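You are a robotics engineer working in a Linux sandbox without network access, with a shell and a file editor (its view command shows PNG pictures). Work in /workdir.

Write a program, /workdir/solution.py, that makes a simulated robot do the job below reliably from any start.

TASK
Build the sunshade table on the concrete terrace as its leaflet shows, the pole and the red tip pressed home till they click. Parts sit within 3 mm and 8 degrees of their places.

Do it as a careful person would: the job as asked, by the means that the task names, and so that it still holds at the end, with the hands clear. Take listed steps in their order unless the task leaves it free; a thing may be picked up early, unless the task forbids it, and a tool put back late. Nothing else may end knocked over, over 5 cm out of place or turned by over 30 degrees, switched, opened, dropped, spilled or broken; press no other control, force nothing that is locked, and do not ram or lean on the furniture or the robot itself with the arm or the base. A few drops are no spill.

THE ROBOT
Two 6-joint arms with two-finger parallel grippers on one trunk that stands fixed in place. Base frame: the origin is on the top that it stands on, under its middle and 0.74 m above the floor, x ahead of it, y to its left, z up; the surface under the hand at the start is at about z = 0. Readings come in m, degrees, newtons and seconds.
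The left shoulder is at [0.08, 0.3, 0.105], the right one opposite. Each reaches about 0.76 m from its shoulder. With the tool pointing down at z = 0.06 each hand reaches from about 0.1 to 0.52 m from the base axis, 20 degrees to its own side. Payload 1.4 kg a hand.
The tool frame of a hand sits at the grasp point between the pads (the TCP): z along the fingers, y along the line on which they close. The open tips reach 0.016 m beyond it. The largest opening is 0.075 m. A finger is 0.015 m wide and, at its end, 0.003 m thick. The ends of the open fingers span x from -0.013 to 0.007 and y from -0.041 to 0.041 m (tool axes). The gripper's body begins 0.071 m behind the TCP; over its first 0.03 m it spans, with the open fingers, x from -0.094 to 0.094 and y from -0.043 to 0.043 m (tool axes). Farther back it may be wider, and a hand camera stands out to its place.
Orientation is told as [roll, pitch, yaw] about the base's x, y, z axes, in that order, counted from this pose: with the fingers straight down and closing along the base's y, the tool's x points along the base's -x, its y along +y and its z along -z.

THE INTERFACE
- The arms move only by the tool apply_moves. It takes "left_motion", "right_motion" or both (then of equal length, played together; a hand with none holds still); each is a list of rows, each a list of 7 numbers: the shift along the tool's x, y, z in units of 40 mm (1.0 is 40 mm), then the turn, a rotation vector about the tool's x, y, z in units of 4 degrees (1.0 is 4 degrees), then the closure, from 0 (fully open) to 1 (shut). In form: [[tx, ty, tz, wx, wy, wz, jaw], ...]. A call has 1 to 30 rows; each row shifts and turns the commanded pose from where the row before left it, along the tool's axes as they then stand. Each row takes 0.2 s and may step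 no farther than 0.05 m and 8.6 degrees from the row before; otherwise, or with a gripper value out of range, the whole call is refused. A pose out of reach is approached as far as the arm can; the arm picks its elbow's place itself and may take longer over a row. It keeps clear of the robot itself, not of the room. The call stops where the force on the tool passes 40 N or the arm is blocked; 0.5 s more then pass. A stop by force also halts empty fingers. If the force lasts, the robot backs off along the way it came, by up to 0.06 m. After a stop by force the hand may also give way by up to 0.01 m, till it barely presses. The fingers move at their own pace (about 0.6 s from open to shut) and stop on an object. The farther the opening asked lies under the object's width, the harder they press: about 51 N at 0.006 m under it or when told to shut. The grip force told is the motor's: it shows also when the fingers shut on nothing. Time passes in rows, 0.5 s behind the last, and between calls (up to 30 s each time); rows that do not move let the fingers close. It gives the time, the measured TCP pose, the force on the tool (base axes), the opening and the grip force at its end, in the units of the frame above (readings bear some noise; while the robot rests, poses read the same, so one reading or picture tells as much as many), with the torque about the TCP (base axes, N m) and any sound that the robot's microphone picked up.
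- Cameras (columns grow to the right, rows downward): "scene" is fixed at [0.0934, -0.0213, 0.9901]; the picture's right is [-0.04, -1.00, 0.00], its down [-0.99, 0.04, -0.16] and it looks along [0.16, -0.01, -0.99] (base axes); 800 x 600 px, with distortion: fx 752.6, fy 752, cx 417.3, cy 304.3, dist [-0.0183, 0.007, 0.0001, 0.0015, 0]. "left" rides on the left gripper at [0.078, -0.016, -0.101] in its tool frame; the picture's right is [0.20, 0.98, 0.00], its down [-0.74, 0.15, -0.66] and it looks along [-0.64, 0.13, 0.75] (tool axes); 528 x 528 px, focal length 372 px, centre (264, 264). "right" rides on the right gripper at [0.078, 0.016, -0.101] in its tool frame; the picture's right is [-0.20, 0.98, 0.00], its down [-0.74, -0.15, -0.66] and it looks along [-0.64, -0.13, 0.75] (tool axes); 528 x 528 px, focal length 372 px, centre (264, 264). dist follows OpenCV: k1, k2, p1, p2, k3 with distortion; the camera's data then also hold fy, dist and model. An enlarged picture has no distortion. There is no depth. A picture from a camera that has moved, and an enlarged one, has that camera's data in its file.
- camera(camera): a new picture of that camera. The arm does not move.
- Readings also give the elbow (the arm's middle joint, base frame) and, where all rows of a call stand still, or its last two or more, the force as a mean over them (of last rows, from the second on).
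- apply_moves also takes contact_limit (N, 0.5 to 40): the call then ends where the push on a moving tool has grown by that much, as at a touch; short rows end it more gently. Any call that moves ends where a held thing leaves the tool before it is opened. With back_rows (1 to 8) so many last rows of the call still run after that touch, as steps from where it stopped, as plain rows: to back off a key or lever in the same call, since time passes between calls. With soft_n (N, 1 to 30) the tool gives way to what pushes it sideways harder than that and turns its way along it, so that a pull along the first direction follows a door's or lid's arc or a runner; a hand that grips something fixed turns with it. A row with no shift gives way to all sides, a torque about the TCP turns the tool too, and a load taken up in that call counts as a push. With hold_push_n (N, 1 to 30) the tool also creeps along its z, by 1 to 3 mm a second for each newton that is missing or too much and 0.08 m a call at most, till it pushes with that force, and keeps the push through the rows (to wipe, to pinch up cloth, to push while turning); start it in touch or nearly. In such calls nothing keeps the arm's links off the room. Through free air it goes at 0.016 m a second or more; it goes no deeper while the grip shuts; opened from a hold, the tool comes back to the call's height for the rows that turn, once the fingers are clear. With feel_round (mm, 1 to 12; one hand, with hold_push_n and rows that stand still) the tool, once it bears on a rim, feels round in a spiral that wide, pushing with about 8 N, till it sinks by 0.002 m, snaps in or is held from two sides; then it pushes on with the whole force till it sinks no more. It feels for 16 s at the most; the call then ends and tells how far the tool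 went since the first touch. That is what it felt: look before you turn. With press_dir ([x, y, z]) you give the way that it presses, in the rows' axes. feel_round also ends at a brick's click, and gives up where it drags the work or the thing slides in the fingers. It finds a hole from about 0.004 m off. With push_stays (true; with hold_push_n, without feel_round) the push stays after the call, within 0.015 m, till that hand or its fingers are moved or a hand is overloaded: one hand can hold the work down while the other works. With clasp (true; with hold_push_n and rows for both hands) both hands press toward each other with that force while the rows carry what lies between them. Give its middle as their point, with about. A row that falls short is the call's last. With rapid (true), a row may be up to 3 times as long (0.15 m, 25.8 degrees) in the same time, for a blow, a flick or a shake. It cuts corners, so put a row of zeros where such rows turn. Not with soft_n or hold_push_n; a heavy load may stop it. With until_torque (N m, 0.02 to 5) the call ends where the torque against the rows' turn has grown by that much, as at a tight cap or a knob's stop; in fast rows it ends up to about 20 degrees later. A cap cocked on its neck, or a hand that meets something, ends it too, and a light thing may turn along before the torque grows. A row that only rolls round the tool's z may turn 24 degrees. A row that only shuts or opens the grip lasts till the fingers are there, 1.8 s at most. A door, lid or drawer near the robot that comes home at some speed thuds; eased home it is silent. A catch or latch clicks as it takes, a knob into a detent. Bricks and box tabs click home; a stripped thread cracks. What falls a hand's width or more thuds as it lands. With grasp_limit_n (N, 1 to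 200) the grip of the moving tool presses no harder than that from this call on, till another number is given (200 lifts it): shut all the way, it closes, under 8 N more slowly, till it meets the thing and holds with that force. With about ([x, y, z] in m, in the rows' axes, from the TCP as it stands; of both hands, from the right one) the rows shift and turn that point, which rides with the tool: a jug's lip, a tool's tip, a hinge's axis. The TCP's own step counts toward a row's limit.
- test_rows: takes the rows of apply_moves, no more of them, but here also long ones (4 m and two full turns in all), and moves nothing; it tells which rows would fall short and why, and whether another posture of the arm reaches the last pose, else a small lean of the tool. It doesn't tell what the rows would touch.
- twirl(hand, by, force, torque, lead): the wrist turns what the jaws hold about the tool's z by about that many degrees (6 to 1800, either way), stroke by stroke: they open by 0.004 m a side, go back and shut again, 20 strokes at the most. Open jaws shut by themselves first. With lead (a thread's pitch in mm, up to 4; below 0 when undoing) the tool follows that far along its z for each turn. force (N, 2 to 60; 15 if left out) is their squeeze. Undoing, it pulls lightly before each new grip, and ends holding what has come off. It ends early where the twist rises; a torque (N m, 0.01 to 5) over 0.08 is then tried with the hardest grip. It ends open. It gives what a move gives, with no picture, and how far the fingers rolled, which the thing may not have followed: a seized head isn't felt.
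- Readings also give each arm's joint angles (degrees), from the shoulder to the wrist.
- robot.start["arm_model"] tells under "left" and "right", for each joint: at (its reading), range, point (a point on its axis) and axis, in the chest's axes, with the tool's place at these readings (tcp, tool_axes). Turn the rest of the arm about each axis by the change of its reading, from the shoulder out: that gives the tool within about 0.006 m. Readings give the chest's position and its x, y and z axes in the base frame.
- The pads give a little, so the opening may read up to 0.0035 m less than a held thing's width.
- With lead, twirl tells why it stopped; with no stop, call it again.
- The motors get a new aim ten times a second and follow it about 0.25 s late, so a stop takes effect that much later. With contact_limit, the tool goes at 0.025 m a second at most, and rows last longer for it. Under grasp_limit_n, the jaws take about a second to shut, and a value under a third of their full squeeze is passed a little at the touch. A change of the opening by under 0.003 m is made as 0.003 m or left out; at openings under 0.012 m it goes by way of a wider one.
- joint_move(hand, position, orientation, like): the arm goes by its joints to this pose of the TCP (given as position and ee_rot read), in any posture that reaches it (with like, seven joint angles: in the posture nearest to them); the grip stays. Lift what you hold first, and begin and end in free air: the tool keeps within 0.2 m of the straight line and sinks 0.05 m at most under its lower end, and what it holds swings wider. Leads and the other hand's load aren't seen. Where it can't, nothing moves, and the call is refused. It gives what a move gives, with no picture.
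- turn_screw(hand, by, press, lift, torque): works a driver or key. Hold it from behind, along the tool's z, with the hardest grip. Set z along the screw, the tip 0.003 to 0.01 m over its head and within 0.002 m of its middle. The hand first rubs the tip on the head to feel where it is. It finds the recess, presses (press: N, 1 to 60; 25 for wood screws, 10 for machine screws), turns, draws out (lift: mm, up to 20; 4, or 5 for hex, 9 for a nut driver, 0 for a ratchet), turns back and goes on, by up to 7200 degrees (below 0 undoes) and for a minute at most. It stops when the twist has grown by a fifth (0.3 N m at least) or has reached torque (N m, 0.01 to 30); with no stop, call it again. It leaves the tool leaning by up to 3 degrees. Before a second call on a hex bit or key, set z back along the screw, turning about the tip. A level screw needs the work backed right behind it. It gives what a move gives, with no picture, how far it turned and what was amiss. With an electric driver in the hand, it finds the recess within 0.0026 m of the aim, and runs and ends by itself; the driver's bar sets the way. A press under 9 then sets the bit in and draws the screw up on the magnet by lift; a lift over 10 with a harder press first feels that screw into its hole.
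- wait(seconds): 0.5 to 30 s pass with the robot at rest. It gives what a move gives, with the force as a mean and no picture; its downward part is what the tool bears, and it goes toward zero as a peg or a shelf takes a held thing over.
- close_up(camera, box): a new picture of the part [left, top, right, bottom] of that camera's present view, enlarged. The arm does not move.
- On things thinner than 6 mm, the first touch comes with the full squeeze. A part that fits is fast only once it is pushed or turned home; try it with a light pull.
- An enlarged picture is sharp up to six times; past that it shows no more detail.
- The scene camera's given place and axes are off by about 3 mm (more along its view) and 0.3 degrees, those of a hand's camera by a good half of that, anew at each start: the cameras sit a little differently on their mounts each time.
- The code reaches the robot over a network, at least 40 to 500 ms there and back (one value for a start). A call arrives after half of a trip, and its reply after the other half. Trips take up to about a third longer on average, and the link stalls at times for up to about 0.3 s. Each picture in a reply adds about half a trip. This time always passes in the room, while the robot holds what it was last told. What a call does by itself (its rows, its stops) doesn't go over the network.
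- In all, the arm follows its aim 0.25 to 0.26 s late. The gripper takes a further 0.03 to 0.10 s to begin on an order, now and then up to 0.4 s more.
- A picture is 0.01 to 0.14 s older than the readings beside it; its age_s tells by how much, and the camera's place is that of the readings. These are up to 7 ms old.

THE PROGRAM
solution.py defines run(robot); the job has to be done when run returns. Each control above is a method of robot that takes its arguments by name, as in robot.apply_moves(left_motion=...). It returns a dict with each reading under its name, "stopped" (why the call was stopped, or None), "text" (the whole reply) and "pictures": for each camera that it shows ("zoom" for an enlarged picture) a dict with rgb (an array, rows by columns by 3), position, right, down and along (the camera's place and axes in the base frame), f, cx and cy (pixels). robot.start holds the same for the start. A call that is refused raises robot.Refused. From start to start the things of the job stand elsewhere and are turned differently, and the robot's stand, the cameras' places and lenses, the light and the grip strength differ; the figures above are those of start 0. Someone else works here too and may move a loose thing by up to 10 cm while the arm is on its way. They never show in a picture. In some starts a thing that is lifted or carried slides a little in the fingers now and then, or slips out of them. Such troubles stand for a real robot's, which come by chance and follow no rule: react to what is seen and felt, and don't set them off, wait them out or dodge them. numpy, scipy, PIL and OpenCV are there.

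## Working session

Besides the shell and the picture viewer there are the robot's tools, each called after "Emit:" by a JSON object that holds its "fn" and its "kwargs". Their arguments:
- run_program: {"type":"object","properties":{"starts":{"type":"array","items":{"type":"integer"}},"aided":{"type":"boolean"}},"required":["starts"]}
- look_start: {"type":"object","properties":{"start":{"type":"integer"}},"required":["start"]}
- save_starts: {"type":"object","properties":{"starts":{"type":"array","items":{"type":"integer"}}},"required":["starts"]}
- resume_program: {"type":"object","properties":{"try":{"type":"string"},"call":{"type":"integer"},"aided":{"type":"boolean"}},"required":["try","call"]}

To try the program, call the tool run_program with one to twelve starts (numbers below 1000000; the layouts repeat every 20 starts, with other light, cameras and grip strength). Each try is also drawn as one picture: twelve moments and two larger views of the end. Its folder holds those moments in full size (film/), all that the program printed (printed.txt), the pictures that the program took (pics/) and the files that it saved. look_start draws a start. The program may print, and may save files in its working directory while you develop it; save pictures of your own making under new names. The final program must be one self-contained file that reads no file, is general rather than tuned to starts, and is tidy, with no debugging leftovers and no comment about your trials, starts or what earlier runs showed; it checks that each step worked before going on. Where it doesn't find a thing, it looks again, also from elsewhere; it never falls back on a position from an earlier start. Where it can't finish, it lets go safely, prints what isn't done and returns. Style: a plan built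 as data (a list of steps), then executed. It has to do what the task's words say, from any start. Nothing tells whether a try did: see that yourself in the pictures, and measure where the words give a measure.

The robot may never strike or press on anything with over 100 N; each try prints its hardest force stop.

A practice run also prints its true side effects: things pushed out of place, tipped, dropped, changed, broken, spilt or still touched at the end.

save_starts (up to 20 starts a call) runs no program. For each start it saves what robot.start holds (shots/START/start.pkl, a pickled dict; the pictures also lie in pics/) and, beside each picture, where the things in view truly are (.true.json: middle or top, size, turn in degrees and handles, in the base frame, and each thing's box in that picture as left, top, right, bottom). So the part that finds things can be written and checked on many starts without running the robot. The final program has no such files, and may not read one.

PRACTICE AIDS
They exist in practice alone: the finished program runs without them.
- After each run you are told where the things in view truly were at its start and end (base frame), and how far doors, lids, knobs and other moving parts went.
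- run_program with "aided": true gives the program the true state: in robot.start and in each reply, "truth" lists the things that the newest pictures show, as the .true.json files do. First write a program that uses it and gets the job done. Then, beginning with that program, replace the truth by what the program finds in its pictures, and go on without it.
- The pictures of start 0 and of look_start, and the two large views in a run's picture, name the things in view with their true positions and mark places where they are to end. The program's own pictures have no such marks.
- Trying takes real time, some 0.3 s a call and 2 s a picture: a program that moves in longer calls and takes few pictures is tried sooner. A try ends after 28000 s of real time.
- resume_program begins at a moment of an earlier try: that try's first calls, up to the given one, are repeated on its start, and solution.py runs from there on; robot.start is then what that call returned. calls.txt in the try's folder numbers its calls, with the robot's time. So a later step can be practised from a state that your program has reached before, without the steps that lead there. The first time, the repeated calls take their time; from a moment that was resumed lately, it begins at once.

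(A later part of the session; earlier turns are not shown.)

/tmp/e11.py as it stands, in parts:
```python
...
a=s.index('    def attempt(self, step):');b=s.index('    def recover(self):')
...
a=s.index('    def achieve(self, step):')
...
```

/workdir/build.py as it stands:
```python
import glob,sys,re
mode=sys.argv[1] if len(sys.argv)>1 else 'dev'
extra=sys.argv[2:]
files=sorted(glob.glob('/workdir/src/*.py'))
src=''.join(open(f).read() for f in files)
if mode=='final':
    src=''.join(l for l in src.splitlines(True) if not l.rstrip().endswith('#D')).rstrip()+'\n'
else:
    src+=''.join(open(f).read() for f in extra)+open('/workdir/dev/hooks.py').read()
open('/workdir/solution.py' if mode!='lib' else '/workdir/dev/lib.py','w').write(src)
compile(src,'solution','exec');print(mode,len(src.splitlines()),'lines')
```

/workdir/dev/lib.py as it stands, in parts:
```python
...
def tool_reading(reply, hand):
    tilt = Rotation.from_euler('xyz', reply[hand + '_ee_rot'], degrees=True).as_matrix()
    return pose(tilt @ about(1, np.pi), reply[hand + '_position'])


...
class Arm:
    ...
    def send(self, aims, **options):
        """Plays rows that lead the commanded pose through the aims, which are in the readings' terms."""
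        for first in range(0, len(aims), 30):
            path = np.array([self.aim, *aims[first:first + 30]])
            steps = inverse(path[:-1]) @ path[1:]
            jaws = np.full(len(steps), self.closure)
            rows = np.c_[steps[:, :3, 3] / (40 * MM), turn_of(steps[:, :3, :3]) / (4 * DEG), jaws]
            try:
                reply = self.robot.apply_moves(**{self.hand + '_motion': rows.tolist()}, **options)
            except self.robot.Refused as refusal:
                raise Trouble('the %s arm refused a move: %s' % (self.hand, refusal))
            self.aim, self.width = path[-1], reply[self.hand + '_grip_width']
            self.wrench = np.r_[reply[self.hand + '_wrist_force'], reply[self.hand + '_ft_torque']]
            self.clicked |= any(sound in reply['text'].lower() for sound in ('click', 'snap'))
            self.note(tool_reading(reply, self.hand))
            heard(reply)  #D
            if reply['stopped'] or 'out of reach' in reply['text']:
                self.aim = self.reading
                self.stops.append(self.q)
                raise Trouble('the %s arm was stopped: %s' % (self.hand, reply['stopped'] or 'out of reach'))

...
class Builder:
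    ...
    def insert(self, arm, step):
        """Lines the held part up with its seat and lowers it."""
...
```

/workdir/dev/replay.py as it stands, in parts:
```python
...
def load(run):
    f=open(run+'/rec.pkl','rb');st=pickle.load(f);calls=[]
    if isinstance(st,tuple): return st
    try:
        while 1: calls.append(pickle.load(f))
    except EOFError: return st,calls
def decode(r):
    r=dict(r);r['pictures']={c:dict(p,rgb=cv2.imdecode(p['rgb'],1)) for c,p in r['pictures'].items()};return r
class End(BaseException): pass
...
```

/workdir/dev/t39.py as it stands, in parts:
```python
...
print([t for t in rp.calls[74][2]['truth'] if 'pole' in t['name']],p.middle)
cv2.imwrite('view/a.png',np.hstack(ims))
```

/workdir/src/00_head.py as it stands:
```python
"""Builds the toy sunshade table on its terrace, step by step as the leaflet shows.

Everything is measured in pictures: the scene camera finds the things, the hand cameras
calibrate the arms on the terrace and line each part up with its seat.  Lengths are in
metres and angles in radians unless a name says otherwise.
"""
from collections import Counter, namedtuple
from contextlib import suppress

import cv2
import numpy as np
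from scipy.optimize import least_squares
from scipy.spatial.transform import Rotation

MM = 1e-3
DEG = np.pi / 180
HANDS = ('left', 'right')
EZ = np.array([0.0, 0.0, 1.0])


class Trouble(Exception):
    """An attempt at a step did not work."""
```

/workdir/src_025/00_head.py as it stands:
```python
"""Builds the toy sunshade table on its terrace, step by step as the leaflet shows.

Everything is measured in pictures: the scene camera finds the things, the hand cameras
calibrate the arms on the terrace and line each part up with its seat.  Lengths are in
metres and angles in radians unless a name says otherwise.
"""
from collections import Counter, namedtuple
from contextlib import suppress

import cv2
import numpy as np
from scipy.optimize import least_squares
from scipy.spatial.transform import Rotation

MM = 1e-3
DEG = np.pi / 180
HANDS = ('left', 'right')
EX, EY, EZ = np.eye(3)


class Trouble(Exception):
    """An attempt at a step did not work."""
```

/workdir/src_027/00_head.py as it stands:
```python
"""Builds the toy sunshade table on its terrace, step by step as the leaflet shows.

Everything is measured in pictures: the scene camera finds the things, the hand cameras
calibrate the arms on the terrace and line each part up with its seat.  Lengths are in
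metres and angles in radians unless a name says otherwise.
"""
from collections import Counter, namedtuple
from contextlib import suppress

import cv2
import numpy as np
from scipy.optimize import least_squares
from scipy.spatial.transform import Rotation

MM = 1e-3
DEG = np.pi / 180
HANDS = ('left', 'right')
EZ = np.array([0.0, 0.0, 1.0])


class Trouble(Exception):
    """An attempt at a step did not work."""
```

```bash
cd /workdir; grep -h DROP runs/032*/log.txt | wc -l; cat > dev/endview.py <<'E'
"""endview.py RUN:NAME ...: crops of the last pictures round a thing's true place"""
import sys,pickle,cv2,numpy as np;sys.path.insert(0,'dev')
from replay import *
tiles=[]
for arg in sys.argv[1:]:
    run,name=arg.split(':');st,calls=load('runs/'+run)
    tr=[t for c in calls for t in (c[2].get('truth') or []) if name in t['name']][-1];print(run,tr['centre'],tr.get('tilt'))
    P=np.array(tr['centre']);best=[]
    for i,(n,k,r) in list(enumerate(calls))[-160:]:
        for cam,p in r['pictures'].items():
            if n=='apply_moves': continue
            R=np.array([p['right'],p['down'],p['along']]);l=R@(P-p['position']);u=l[:2]/l[2]*p['f']+[p['cx'],p['cy']];s=p['f']/l[2]
            if l[2]>0 and 60<u[0]<2*p['cx']+400 and 60<u[1]:
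                im=cv2.imdecode(p['rgb'],1)
                if u[0]<im.shape[1]-60 and u[1]<im.shape[0]-60: best.append((s,k.get('camera'),i,im[...,::-1],u))
    seen=set()
    for s,cam,i,im,u in sorted(best,key=lambda b:-b[0]):
        if (cam=='scene') in seen: continue
        seen.add(cam=='scene');k=380/(.17*s)
        t=cv2.warpAffine(im.copy(),np.array([[k,0,190-u[0]*k],[0,k,190-u[1]*k]]),(380,380));cv2.putText(t,'%s %d'%(run[4:],i),(3,14),0,.5,(0,255,0));tiles.append(t)
while len(tiles)%4: tiles.append(tiles[0]*0)
cv2.imwrite('view/a.png',np.vstack([np.hstack(tiles[i:i+4]) for i in range(0,len(tiles),4)]))
E
python3 dev/endview.py 032_start0:pole 032_start2:short 032_start3:large 032_start5:tip 032_start6:pole 032_start7:large 032_start17:large
```

```text
33
032_start0 [0.321, 0.128, 0.036] 68
032_start2 [0.349, 0.128, 0.034] 0
032_start3 [0.395, -0.011, 0.053] 28
032_start5 [0.266, -0.031, 0.013] 90
032_start6 [0.265, 0.17, 0.023] 90
032_start7 [0.323, -0.012, 0.028] 139
032_start17 [0.36, -0.082, 0.037] 10
```

View /workdir/view/a.png

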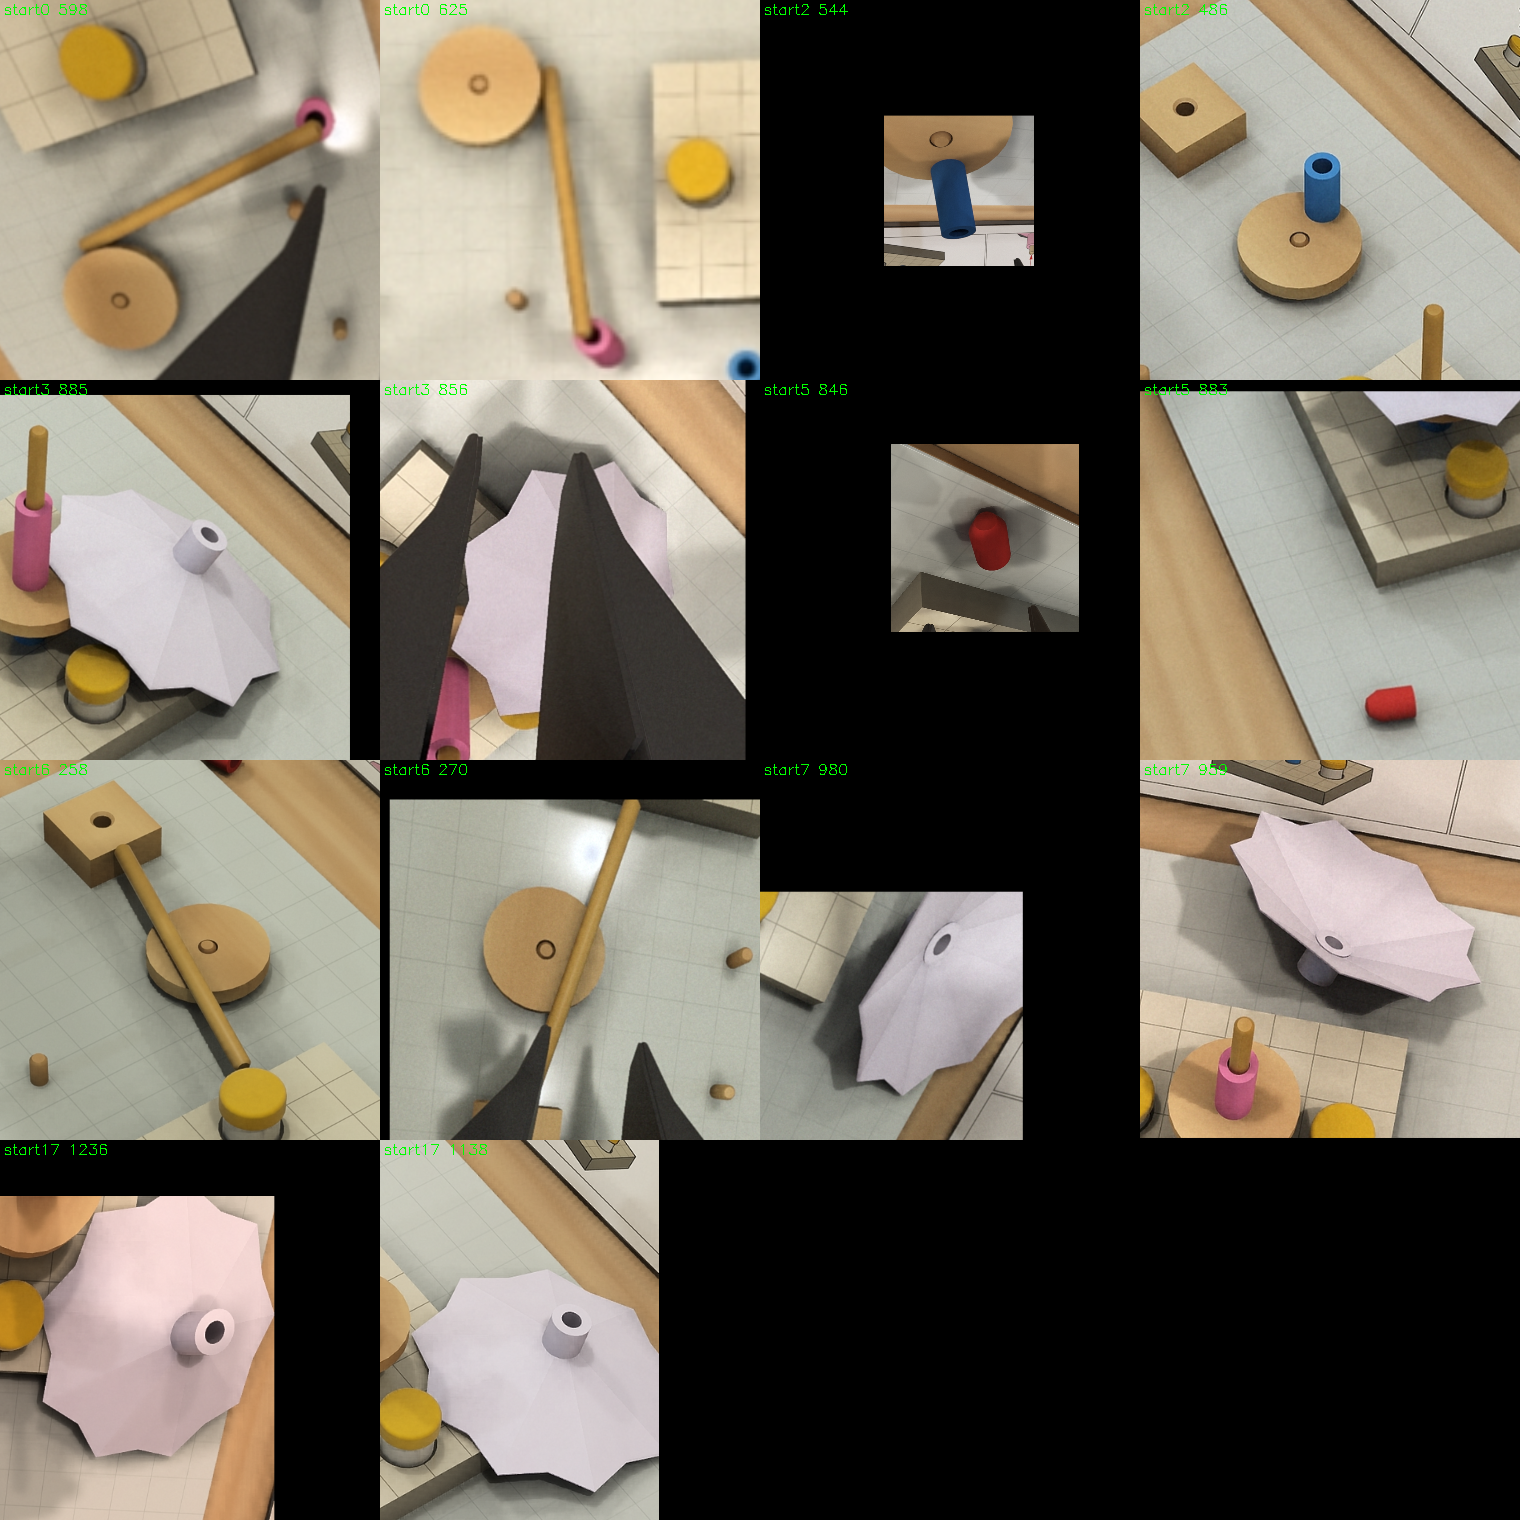

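```bash
cd /workdir && for s in 0 17 3; do echo == $s; tac runs/032_start$s/log.txt | sed '/DROP/q' | tac | cut -c1-130 | head -24; done; for s in 10 12; do echo == $s; grep -A400 'DROP large' runs/032_start$s/log.txt | grep -B3 -m1 'at large' | cut -c1-150; done; (cd /workdir; for s in 0 2 3 6 17 10 12 5; do echo runs/032_start$s; done | xargs -P2 -n1 env OMP_NUM_THREADS=1 python3 dev/snapshot.py > /tmp/snap.txt 2>&1 &)
```

```text
== 0
[285 84s] DROP bamboo pole [ 61.9 119.3  46. ]
[287 84s] TROUBLE let go on purpose
[290 84s] ===== pole into the terrace
[293 84s] terrace [0. 0. 0.] -0.0 deg 1.00 454
[294 89s]   support bamboo pole 0.16 0.53 203
[295 149s]   propped 0.39 for 0.00 tilt 84.6 level 0
[295 149s]   support bamboo pole 0.00 0.00 0
[296 152s]   propped 0.33 for 0.24 tilt 95.3 level 0
[296 152s]   support bamboo pole 0.24 1.00 216
[297 155s]   propped 0.46 for 0.41 tilt 96.1 level 0
[297 155s]   support bamboo pole 0.41 1.00 217
[298 157s]   propped 0.37 for 0.19 tilt 94.0 level 0
[298 158s]   support bamboo pole 0.24 0.96 183
[298 158s]   MISSING bamboo pole
[300 158s] terrace [-0.  0.  0.] 0.0 deg 1.00 454
[301 162s]   support bamboo pole 0.15 0.53 203
[302 213s]   propped 0.34 for 0.00 tilt 102.0 level 0
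[302 213s]   support bamboo pole 0.00 0.00 1
[303 215s]   propped 0.37 for 0.36 tilt 90.9 level 0
[303 215s]   support bamboo pole 0.36 1.00 216
[304 218s]   propped 0.32 for 0.31 tilt 82.0 level 0
[304 218s]   support bamboo pole 0.31 1.00 217
[305 220s]   propped 0.37 for 0.29 tilt 96.1 level 0
[305 220s]   support bamboo pole 0.29 0.99 182
== 17
[799 232s] DROP large canopy [ 81.6 -27.3 154.6]
[801 232s] TROUBLE let go on purpose
[804 232s] ===== large canopy onto the pole
[809 233s] terrace [-0.  0.  0.] 0.0 deg 0.86 340
[810 236s]   propped 0.20 for -0.28 tilt 14.5 level 0
[810 236s]   support large canopy 0.68 1.00 176
[811 239s]   propped 0.11 for 0.10 tilt 23.2 level 0
[811 239s]   support large canopy 0.10 0.51 224
[811 239s]   MISSING large canopy
[811 239s]   MISSING small canopy
[814 239s] terrace [-0. -0.  0.] 0.0 deg 0.87 340
[815 242s]   propped 0.25 for -0.27 tilt 18.0 level 0
[815 242s]   support large canopy 0.71 1.00 176
[816 245s]   propped 0.11 for 0.03 tilt 20.1 level 0
[816 245s]   support large canopy 0.03 0.47 224
[816 245s]   MISSING large canopy
[816 245s]   MISSING small canopy
[819 245s] terrace [ 0. -0.  0.] -0.0 deg 0.87 340
[820 248s]   propped 0.23 for -0.27 tilt 18.0 level 0
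[820 248s]   support large canopy 0.71 1.00 176
[821 251s]   propped 0.19 for 0.18 tilt 6.3 level 0
[821 251s]   support large canopy 0.18 0.42 222
[822 253s]   propped 0.09 for 0.01 tilt 31.2 level 0
[822 253s]   support large canopy 0.01 0.52 224
== 3
[598 136s] DROP large canopy [ 65.1 -22.  180. ]
[599 136s] TEXT ['heard: thud'] None
[600 136s] TROUBLE let go on purpose
[603 136s] ===== large canopy onto the pole
[607 137s] terrace [-0.  0.  0.] 0.0 deg 0.81 339
[608 139s]   propped 0.32 for -0.69 tilt 26.8 level 2
[608 139s]   support large canopy 0.21 0.83 137
[609 141s]   propped 0.09 for 0.12 tilt 17.0 level 1
[609 141s]   support large canopy 0.12 0.39 223
[609 141s]   MISSING large canopy
[612 142s] terrace [ 0. -0.  0.] 0.0 deg 0.81 339
[613 144s]   propped 0.35 for -0.54 tilt 26.4 level 3
[613 144s]   support large canopy 0.27 0.81 154
[614 146s]   propped 0.19 for 0.17 tilt 3.6 level 0
[614 146s]   support large canopy 0.17 0.39 223
[615 148s]   propped 0.14 for 0.14 tilt 14.8 level 0
[615 148s]   support large canopy 0.14 0.48 223
[615 148s]   MISSING large canopy
[617 149s] terrace [-0. -0.  0.] -0.0 deg 0.81 339
[618 151s]   propped 0.39 for -0.53 tilt 27.9 level 4
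[618 151s]   support large canopy 0.25 0.81 156
[619 153s]   propped 0.18 for 0.15 tilt 10.7 level 0
[619 153s]   support large canopy 0.15 0.39 224
[620 155s]   propped 0.16 for 0.09 tilt 8.4 level 0
== 10
[848 204s]   MISSING large canopy
[852 207s]   propped 0.92 for -0.22 tilt 10.9 level 5
[852 207s]   support large canopy 0.93 0.94 193
[852 207s]   at large canopy [ 95.7 -37.6  36.7] tilt 10.9 err [0.3 0.  0.7] true tilt 11
== 12
[703 159s] terrace [-0.  0.  0.] -0.0 deg 0.83 382
[704 161s]   propped 0.86 for -0.61 tilt 27.2 level 5
[704 161s]   support large canopy 0.94 1.00 201
[704 161s]   at large canopy [ 69.7 -16.7  50.4] tilt 27.2 err [ 2.5 -0.2 -4.6] true tilt 28
```

```bash
cd /workdir && cat /tmp/snap.txt; ls -la runs/032_start0/state | head -5; sed -n '283,292p' runs/032_start0/calls.txt | cut -c1-110; cat src/00_head.py src/10_math.py | grep -E '^(def|import|from|[A-Z]+ =)'
```

```text
total 276
drwxr-xr-x 2 agent agent   4096 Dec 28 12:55 .
drwxr-xr-x 6 agent agent   4096 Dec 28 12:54 ..
-rw-r--r-- 1 agent agent 272024 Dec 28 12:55 0076_attempt.pkl
283 542.7 s apply_moves
284 543.0 s close_up
285 547.9 s apply_moves
286 549.7 s apply_moves
287 551.1 s apply_moves
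288 552.5 s apply_moves
289 553.7 s apply_moves
290 555.1 s apply_moves
291 559.7 s apply_moves
292 560.0 s camera
from collections import Counter, namedtuple
from contextlib import suppress
import cv2
import numpy as np
from scipy.optimize import least_squares
from scipy.spatial.transform import Rotation
MM = 1e-3
DEG = np.pi / 180
HANDS = ('left', 'right')
EZ = np.array([0.0, 0.0, 1.0])
def norm(v):
def unit(v):
def turn(vector):
def turn_of(matrix):
def about(axis, angle):
def pose(rotation=np.eye(3), place=(0, 0, 0)):
def shift(x=0.0, y=0.0, z=0.0):
def spin(angle):
def twist(x):
def inverse(frame):
def carry(frame, points):
def heading(v):
def wrap(angle, period=2 * np.pi):
def combine(*values):
def tool_reading(reply, hand):
def camera_reading(picture):
```

```bash
cd /workdir && ls && ls src dev && wc -l src/* && cat /tmp/snap.txt; ps aux | grep -E "python" | head; ls runs/032_start*/state 2>/dev/null
```

```text
build.py
dev
pics
runs
shots
solution.py
src
src_023
src_025
src_027
start0
view
dev:
an2.py
drop.py
drop2.py
e18.py
e19.py
ed.py
en.py
endview.py
exp1.py
exp2.py
exp3.py
exp4.py
exp5.py
final_a.py
hooks.py
jump.py
jumps.py
kin.py
lib.py
lint.py
lu.py
mv.py
plot.py
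poses.pkl
probe_body.py
replay.py
scene.pkl
sheet.py
show.py
snapshot.py
t1.py
t10.py
t11.py
t12.py
t12b.py
t13.py
t14.py
t15.py
t16.py
t17.py
t18.py
t19.py
t2.py
t20.py
t21.py
t22.py
t23.py
t24.py
t25.py
t26.py
t27.py
t28.py
t29.py
t3.py
t30.py
t31.py
t32.py
t33.py
t34.py
t35.py
t36.py
t37.py
t38.py
t39.py
t4.py
t40.py
t41.py
t42.py
t43.py
t44.py
t45.py
t46.py
t5.py
t6.py
t7.py
t8.py
tr.py
turn.py
vis.py
yw.py

src:
00_head.py
10_math.py
20_shapes.py
25_kit.py
30_vision.py
40_chain.py
42_arm.py
50_room.py
60_setup.py
65_find.py
70_grasp.py
75_sight.py
80_build.py
    23 src/00_head.py
    80 src/10_math.py
   137 src/20_shapes.py
   162 src/25_kit.py
   224 src/30_vision.py
    73 src/40_chain.py
   265 src/42_arm.py
   113 src/50_room.py
   192 src/60_setup.py
   203 src/65_find.py
   225 src/70_grasp.py
   252 src/75_sight.py
   287 src/80_build.py
  2236 total
agent    13302  0.0  0.0   3528  2408 ?        S    12:54   0:00 xargs -P2 -n1 env OMP_NUM_THREADS=1 python3 dev/snapshot.py
agent    13348  0.0  0.0   4320  2628 ?        S    12:56   0:00 grep -E python
runs/032_start0/state:
0076_attempt.pkl
0089_before_grip.pkl
0099_in_fingers.pkl
0100_insert.pkl
0102_in_fingers.pkl
0102_line_up.pkl
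0134_measure.pkl

runs/032_start2/state:
0083_attempt.pkl
```

```bash
cd /workdir && cp -r src src_032 && cat src/00_head.py src/10_math.py src/20_shapes.py src/25_kit.py
```

```text
"""Builds the toy sunshade table on its terrace, step by step as the leaflet shows.

Everything is measured in pictures: the scene camera finds the things, the hand cameras
calibrate the arms on the terrace and line each part up with its seat.  Lengths are in
metres and angles in radians unless a name says otherwise.
"""
from collections import Counter, namedtuple
from contextlib import suppress

import cv2
import numpy as np
from scipy.optimize import least_squares
from scipy.spatial.transform import Rotation

MM = 1e-3
DEG = np.pi / 180
HANDS = ('left', 'right')
EZ = np.array([0.0, 0.0, 1.0])


class Trouble(Exception):
    """An attempt at a step did not work."""


# ---------------------------------------------------------------- poses

def norm(v):
    return np.linalg.norm(v, axis=-1)


def unit(v):
    return v / (norm(v)[..., None] + 1e-12)


def turn(vector):
    return Rotation.from_rotvec(vector).as_matrix()


def turn_of(matrix):
    return Rotation.from_matrix(matrix).as_rotvec()


def about(axis, angle):
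    """Rotations about the x (0), y (1) or z (2) axis."""
    i, j = (axis + 1) % 3, (axis + 2) % 3
    out = np.zeros(np.shape(angle) + (3, 3))
    out[..., axis, axis] = 1
    out[..., i, i] = out[..., j, j] = np.cos(angle)
    out[..., j, i] = np.sin(angle)
    out[..., i, j] = -np.sin(angle)
    return out


def pose(rotation=np.eye(3), place=(0, 0, 0)):
    shape = np.broadcast_shapes(np.shape(rotation)[:-2], np.shape(place)[:-1])
    out = np.zeros(shape + (4, 4))
    out[..., :3, :3], out[..., :3, 3], out[..., 3, 3] = rotation, place, 1
    return out


def shift(x=0.0, y=0.0, z=0.0):
    return pose(place=np.stack(np.broadcast_arrays(x, y, z), -1))


def spin(angle):
    return pose(about(2, angle))


def twist(x):
    return pose(turn(x[..., 3:]), x[..., :3])


def inverse(frame):
    return np.linalg.inv(frame)


def carry(frame, points):
    """Points (n, 3) given in a frame, or in each of many frames, in the parent's axes."""
    return points @ np.swapaxes(frame[..., :3, :3], -1, -2) + frame[..., None, :3, 3]


def heading(v):
    return np.arctan2(v[..., 1], v[..., 0])


def wrap(angle, period=2 * np.pi):
    return (angle + period / 2) % period - period / 2


def combine(*values):
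    """All combinations of the given values, as one flat array for each."""
    return [a.ravel() for a in np.meshgrid(*values, indexing='ij')]


def tool_reading(reply, hand):
    tilt = Rotation.from_euler('xyz', reply[hand + '_ee_rot'], degrees=True).as_matrix()
    return pose(tilt @ about(1, np.pi), reply[hand + '_position'])


def camera_reading(picture):
    axes = np.column_stack([picture[k] for k in ('right', 'down', 'along')])
    return pose(turn(turn_of(axes)), picture['position'])


# ---------------------------------------------------------------- shapes
# An edge is a row: point, direction, and 1 for a thin dark line or 0 for a step in colour.

def segment(a, b, spacing, thin=0):
    a, b = np.asarray(a, float), np.asarray(b, float)
    n = max(2, int(norm(b - a) / spacing))
    along = (np.arange(n)[:, None] + 0.5) / n
    return np.c_[a + along * (b - a), np.tile(unit(b - a), (n, 1)), np.full(n, thin)]


def loop(corners, spacing, thin=0):
    return np.vstack([segment(a, b, spacing, thin) for a, b in zip(corners, np.roll(corners, -1, 0))])


def circle(radius, z, y=0.0, spacing=2.5 * MM):
    n = int(np.clip(2 * np.pi * radius / spacing, 8, 48))
    c, s = np.cos(np.arange(n) * 2 * np.pi / n), np.sin(np.arange(n) * 2 * np.pi / n)
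    return np.c_[radius * c, y + radius * s, np.full(n, z), -s, c, np.zeros((n, 2))]


class Box:
    """A block between two corners (mm); its upper rim and any marks show as edges."""

    colours = ()

    def __init__(self, low, high, spacing=4, marks=()):
        self.low, self.high = np.array(low) * MM, np.array(high) * MM
        (x0, y0, _), (x1, y1, z) = self.low, self.high
        rim = loop([(x0, y0, z), (x1, y0, z), (x1, y1, z), (x0, y1, z)], spacing * MM)
        self.fixed_edges = np.vstack([rim, *marks])
        self.skin = np.transpose(combine(*zip(self.low, self.high)))

    def distance(self, points):
        out = np.maximum(self.low - points, points - self.high)
        return norm(np.maximum(out, 0)) + np.minimum(out.max(-1), 0)

    def inside(self, points, depth):
        return np.maximum(self.low - points, points - self.high).max(-1) < -depth

    def edges(self, eye):
        return self.fixed_edges


class Lathe:
    """A round thing on its z axis; its profile and the rings that show are (radius, height) in mm.

    colours are (name, from, to) bands of height.  With star, it has that polygon as its lowest rim.
    """

    def __init__(self, profile, rings=(), colours=(), star=None):
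        self.profile = np.array(profile) * MM
        self.radius, self.height = self.profile.max(0)
        self.low = np.array([-self.radius, -self.radius, 0])
        self.high = np.array([self.radius, self.radius, self.height])
        self.border = np.vstack([(0, 0), self.profile, (0, self.height)])
        self.sides = list(zip(self.profile[:-1], self.profile[1:]))
        self.rings = np.vstack([circle(*ring, spacing=1.5 * MM) for ring in np.array(rings or profile) * MM])
        self.bores = 2 * norm(self.rings[:, :2]) < self.width(self.rings[:, 2]) - 2 * MM
        self.star = np.zeros((0, 7))
        if star is not None:
            self.star, self.sides = loop(np.array(star) * MM, 3 * MM), self.sides[-1:]
        spacing = max(3 * MM, self.radius / 6)
        nodes = np.vstack([segment((*a, 0), (*b, 0), spacing)[:, :2]
                           for a, b in zip(self.border[:-1], self.border[1:])])
        self.skin = np.vstack([circle(r, z, spacing=spacing)[:, :3] for r, z in nodes])
        self.colours = [(name, self.skin[(self.skin[:, 2] >= a * MM) & (self.skin[:, 2] <= b * MM)])
                        for name, a, b in colours]

    def width(self, z):
        return 2 * np.interp(z, self.profile[:, 1], self.profile[:, 0], left=-1, right=-1)

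    def distance(self, points):
        r, z = np.hypot(points[..., 0], points[..., 1]), points[..., 2]
        nearest = np.inf
        for (r0, z0), (dr, dz) in zip(self.border, np.diff(self.border, axis=0)):
            t = np.clip(((r - r0) * dr + (z - z0) * dz) / (dr * dr + dz * dz), 0, 1)
            nearest = np.minimum(nearest, np.hypot(r - r0 - t * dr, z - z0 - t * dz))
        return np.where(2 * r < self.width(z), -nearest, nearest)

    def inside(self, points, depth):
        return self.distance(points) < -depth

    def edges(self, eye):
        edge_on = abs(eye[2] - self.rings[:, 2]) < 0.25 * norm(eye[:2])
        out = [self.star, self.rings[~(edge_on & (self.bores | (self.rings[:, :2] @ eye[:2] < 0)))]]
        for (r0, z0), (r1, z1) in self.sides:
            if z1 - z0 < 2 * MM:
                continue
            ratio = (r0 + (r1 - r0) * (eye[2] - z0) / (z1 - z0)) / (norm(eye[:2]) + 1e-9)
            for sign in (-1, 1) if abs(ratio) < 1 else ():
                way = about(2, heading(eye) + sign * np.arccos(ratio))[:, 0]
                out.append(segment(r0 * way + z0 * EZ, r1 * way + z1 * EZ, 1.5 * MM))
        return np.vstack(out)


class Thing:
    """A shape at a pose in the base frame."""

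    def __init__(self, name, shape, frame=None):
        self.name, self.shape, self.pose = name, shape, frame

    @property
    def middle(self):
        return carry(self.pose, (self.shape.low + self.shape.high)[None] / 2)[0]

    def gap(self, centres, radii, weights=1, limit=60 * MM):
        """The least weighted clearance, up to a limit, of each set of balls from this thing."""
        local = carry(inverse(self.pose), centres)
        gaps = np.maximum(self.shape.low - local, local - self.shape.high).max(-1) - radii
        near = gaps < limit
        gaps[near] = self.shape.distance(local[near]) - np.broadcast_to(radii, near.shape)[near]
        return np.minimum((gaps * weights).min(-1), limit)

    def hides(self, eye, points):
        local = carry(inverse(self.pose), np.vstack([eye, points]))
        rays = local[1:] - local[0] + 1e-12
        ends = (np.array([self.shape.low, self.shape.high])[:, None] - local[0]) / rays
        first, last = np.maximum(ends.min(0).max(1), 0), np.minimum(ends.max(0).min(1), 1)
        hit = first < last
        along = first[hit, None] + (last - first)[hit, None] * np.linspace(0.02, 0.98, 20)
        hit[hit] = self.shape.inside(local[0] + along[..., None] * rays[hit, None], 0.15 * MM).any(1)
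        return hit


class Balls:
    """Balls (rows of centre and radius) that stand for an arm."""

    def __init__(self, balls):
        self.centres, self.radii = balls[:, :3], balls[:, 3]

    def hides(self, eye, points):
        to, rays = self.centres - eye, points - eye
        along = np.clip(rays @ to.T / (rays ** 2).sum(1)[:, None], 0, 1)
        miss = norm(along[..., None] * rays[:, None] - to)
        return (miss < self.radii + 0.8 * MM)[:, norm(to) > self.radii + 8 * MM].any(1)


# ---------------------------------------------------------------- the kit
# The terrace and what stands about it are given in the frame of the site: on the table
# under the terrace's middle, x toward the leaflet, y along the work board.

COLOURS = {  # hue and its spread in degrees, least and most saturation, least brightness
    'yellow': (46, 10, 0.56, 2, 0.14), 'white': (0, 400, -0.02, 0.3, 0.14), 'wood': (36, 12, 0.33, 0.85, 0.14),
    'blue': (207, 25, 0.25, 2, 0.14), 'pink': (339, 17, 0.26, 0.8, 0.14), 'lavender': (305, 80, 0.008, 0.22, 0.14),
    'red': (4, 15, 0.52, 2, 0.04)}
SURFACES = ('table', 'board', 'terrace')
DECK = 24 * MM
POLE_TOP = 157 * MM
WELL = 48 * MM
POINTS = 9
BORE = 4.45
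HUB = 8.95


def terrace_marks():
    lines = [segment((x, -67 * MM, DECK), (x, 67 * MM, DECK), 4 * MM, 1) for x in np.arange(-40, 41, 20) * MM]
    lines += [segment((-52 * MM, y, DECK), (52 * MM, y, DECK), 4 * MM, 1) for y in np.arange(-50, 51, 20) * MM]
    lines, rims = np.vstack(lines), []
    for y, radius in (-WELL, 13.7 * MM), (0, 5.8 * MM), (WELL, 13.7 * MM):
        lines = lines[np.hypot(lines[:, 0], lines[:, 1] - y) > radius + 3 * MM]
        rims.append(circle(radius, DECK, y))
    return rims + [lines]


def canopy(radius, notch_height, shoulder, height, colour):
    angles = np.arange(2 * POINTS) * np.pi / POINTS
    radii = np.tile([radius, 0.87 * radius], POINTS)
    star = np.c_[radii * np.cos(angles), radii * np.sin(angles), np.tile([0.7, notch_height], POINTS)]
    return Lathe([(radius, 0.5), (0.87 * radius, notch_height - 0.3), (HUB, shoulder), (HUB, height)],
                 [(HUB, shoulder), (HUB, height), (BORE, height)], [(colour, 3, height + 1)], star)


def tube(radius, height, colour):
    rings = [(r, z) for r in (BORE, radius) for z in (0, height)]
    return Lathe([(radius, 0), (radius, height)], rings, [(colour, -1, height + 1)])


TERRACE = Box((-55, -70, 6), (55, 70, 24), marks=terrace_marks())
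BOARD = Box((-110, -300, 0), (130, 300, 6), 10)
STAND = Box((35, 222, 6), (75, 262, 24))
POLE_ROOM = Lathe([(4, 0), (18, 147)])
PEG = Lathe([(3.5, 0), (3.5, 10)])
PEGS = (-50, 135, 6), (-50, 205, 6), (50, 150, 6)
BOARD_COLOUR = np.array([186, 186, 172])
TABLE = Box((-2000, -2000, -50), (2000, 2000, 0), 1000)
WALL = Box((370, -2000, 0), (500, 2000, 2000), 1000)
POOLSIDE = Box((-90, -800, 0), (200, -480, 95), 1000)
OTHER_LEAFLET = Box((130, -1200, 0), (500, -440, 280), 1000)
LEAFLET = Box((0, -210, -3), (305, 210, 0), 8)
LEAFLET_ROOM = Box((-5, -220, -15), (312, 220, 4), 1000)
LEAFLET_SLOPE = 60 * DEG
CLUTTER = Box((140, -500, 0), (700, 500, 60), 1000)
ARM_FOOT = Box((-50, -130, 0), (50, 130, 58), 1000)
BOOM = Box((-300, -55, 0), (55, 55, 1000), 1000)


class Kind(namedtuple('Kind', 'name shape holds squeeze leans pointed two_way holder', defaults=(False, False, None))):
    """A kind of part.

    holds: (height on the part's axis, place along the fingers) in mm, best first.  squeeze: grip force in N.
    leans: the tilts in degrees at which it can rest.  pointed: its rim is a star, so that its turn matters.
    two_way: both ends are alike.  holder: where the board keeps it, in mm.
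    """

    @property
    def period(self):
        """A turn in degrees after which it looks the same."""
        return 360 // POINTS if self.pointed else 10


STOOL = Kind('stool', Lathe([(10.9, 0), (12, 1.2), (12, 28.9), (14, 29), (14, 35.5), (12.5, 37)],
                            [(12, 1.2), (12, 28.9), (14, 29), (13.6, 36.3)], [('white', -1, 27), ('yellow', 29.5, 38)]),
             holds=[(33, 7), (33, 10), (14, 7)], squeeze=20, leans=(0, 86, 180))
POLE = Kind('bamboo pole', Lathe([(3, 0), (4, 1), (4, 146), (3, 147)], colours=[('wood', -1, 148)]),
            holds=[(134, 5), (110, 13)], squeeze=40, leans=(90, 0), holder=(55, 242, 10))
SHORT_SLEEVE = Kind('short blue sleeve', tube(8, 30, 'blue'),
                    holds=[(21, 7), (21, 11), (21, 13)], squeeze=12, leans=(0, 90), two_way=True)
LONG_SLEEVE = Kind('long pink sleeve', tube(8, 50, 'pink'),
                   holds=[(40, 7), (38, 11), (38, 13)], squeeze=12, leans=(0, 90), two_way=True)
TABLE_TOP = Kind('round table top', tube(27.8, 8, 'wood'),
                 holds=[(4, 10), (9, 8), (11.5, 8)], squeeze=20, leans=(0,), two_way=True, holder=(50, 150, 11))
LARGE_CANOPY = Kind('large canopy', canopy(64, 3.4, 25.6, 42.3, 'lavender'),
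                    holds=[(37, 9), (38, 12)], squeeze=12, leans=(0,), pointed=True)
SMALL_CANOPY = Kind('small canopy', canopy(34, 2, 13.5, 28.3, 'pink'),
                    holds=[(23, 9), (24, 12)], squeeze=12, leans=(0,), pointed=True)
TIP = Kind('red tip', Lathe([(7, 0), (7, 15), (3.9, 20), (1, 21)],
                            [(4.3, 0), (7, 0), (7, 15), (3.9, 20)], [('red', -1, 22)]),
           holds=[(11, 12), (9, 13), (8, 15), (13, 12), (12, 14.5)], squeeze=20, leans=(0, 90))


class Part(Thing):
    """A part of the kit; seat is its pose on the terrace once it is built in."""

    def __init__(self, kind):
        super().__init__(kind.name, kind.shape)
        self.kind, self.seat, self.clicked, self.last_foot = kind, None, False, np.zeros(3)

    def lose(self):
        self.pose, self.last_foot = None, self.pose[:3, 3]

    def ends(self, frame):
        """A pose, and the same with its ends swapped; neither if it would stand on its head."""
        swapped = frame @ shift(z=self.shape.height) @ pose(about(1, np.pi))
        return [end for end in (frame, swapped) if end[2, 2] > -0.5]

    @property
    def pivot(self):
        """The frame that it rocks about: at its foot if it stands, else at its middle."""
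        return self.pose if self.pose[2, 2] > 0.7 else pose(self.pose[:3, :3], self.middle)

    @property
    def size(self):
        return norm(self.shape.high - self.shape.low)

    def lowest(self, frames=None):
        """The height of its lowest point, at its own pose or at others."""
        return carry(self.pose if frames is None else frames, self.shape.skin)[..., 2].min(-1)

    def resting(self, leans=None):
        """Its poses at rest, or at other tilts, on the level z = 0, with its middle over the origin."""
        frames = []
        for lean in leans or self.kind.leans:
            period = (180 if self.kind.two_way else 360) if lean % 180 else self.kind.period
            turns = np.arange(0, period, 4 if self.size > 0.09 else 10) * DEG
            leaning = pose(about(1, lean * DEG)) @ shift(z=-self.shape.height / 2)
            frames += list(shift(z=-self.lowest(leaning)) @ spin(turns) @ leaning)
        return np.array(frames)

    def leeway(self, shift_mm, tilt_deg):
        """Play for a fit: shifts along the base's axes, tilts and, for a canopy, its turn."""
        return [play([self], self.pivot, 0, (tilt_deg, tilt_deg, 4 * self.kind.pointed)),
                play([self], pose(place=self.middle), shift_mm, 0)]

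    def rockings(self, pivot, tilts, ways=8):
        """Its pose, and that pose with its axis tilted every way about a point by each of some degrees."""
        tilt, way = combine(np.array(tilts) * DEG, np.arange(ways) * 2 * np.pi / ways)
        hinge = pose(self.pose[:3, :3], pivot)
        tilted = hinge @ spin(way) @ pose(about(1, tilt)) @ spin(-way) @ inverse(hinge) @ self.pose
        return np.array([self.pose, *tilted])


# ---------------------------------------------------------------- the plan
# seat: y and z of the part's foot on the terrace, in mm.  mouth: the foot's height when the fit begins.
# on_pole: it goes over the pole, not into the terrace.  press: it is pressed till it clicks, with up to so many N.

Step = namedtuple('Step', 'name kind seat mouth on_pole press', defaults=(False, 0))

PLAN = [
    Step('stool into the left well', STOOL, (48, 10.5), 24),
    Step('stool into the right well', STOOL, (-48, 10.5), 24),
    Step('pole into the terrace', POLE, (0, 10), 24, press=39),
    Step('short sleeve onto the pole', SHORT_SLEEVE, (0, 24), 157, on_pole=True),
    Step('table top onto the pole', TABLE_TOP, (0, 54), 157, on_pole=True),
    Step('long sleeve onto the pole', LONG_SLEEVE, (0, 62), 157, on_pole=True),
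    Step('large canopy onto the pole', LARGE_CANOPY, (0, 88), 133, on_pole=True),
    Step('small canopy onto the pole', SMALL_CANOPY, (0, 118), 145, on_pole=True),
    Step('red tip onto the pole', TIP, (0, 147.5), 157, on_pole=True, press=24),
]
```

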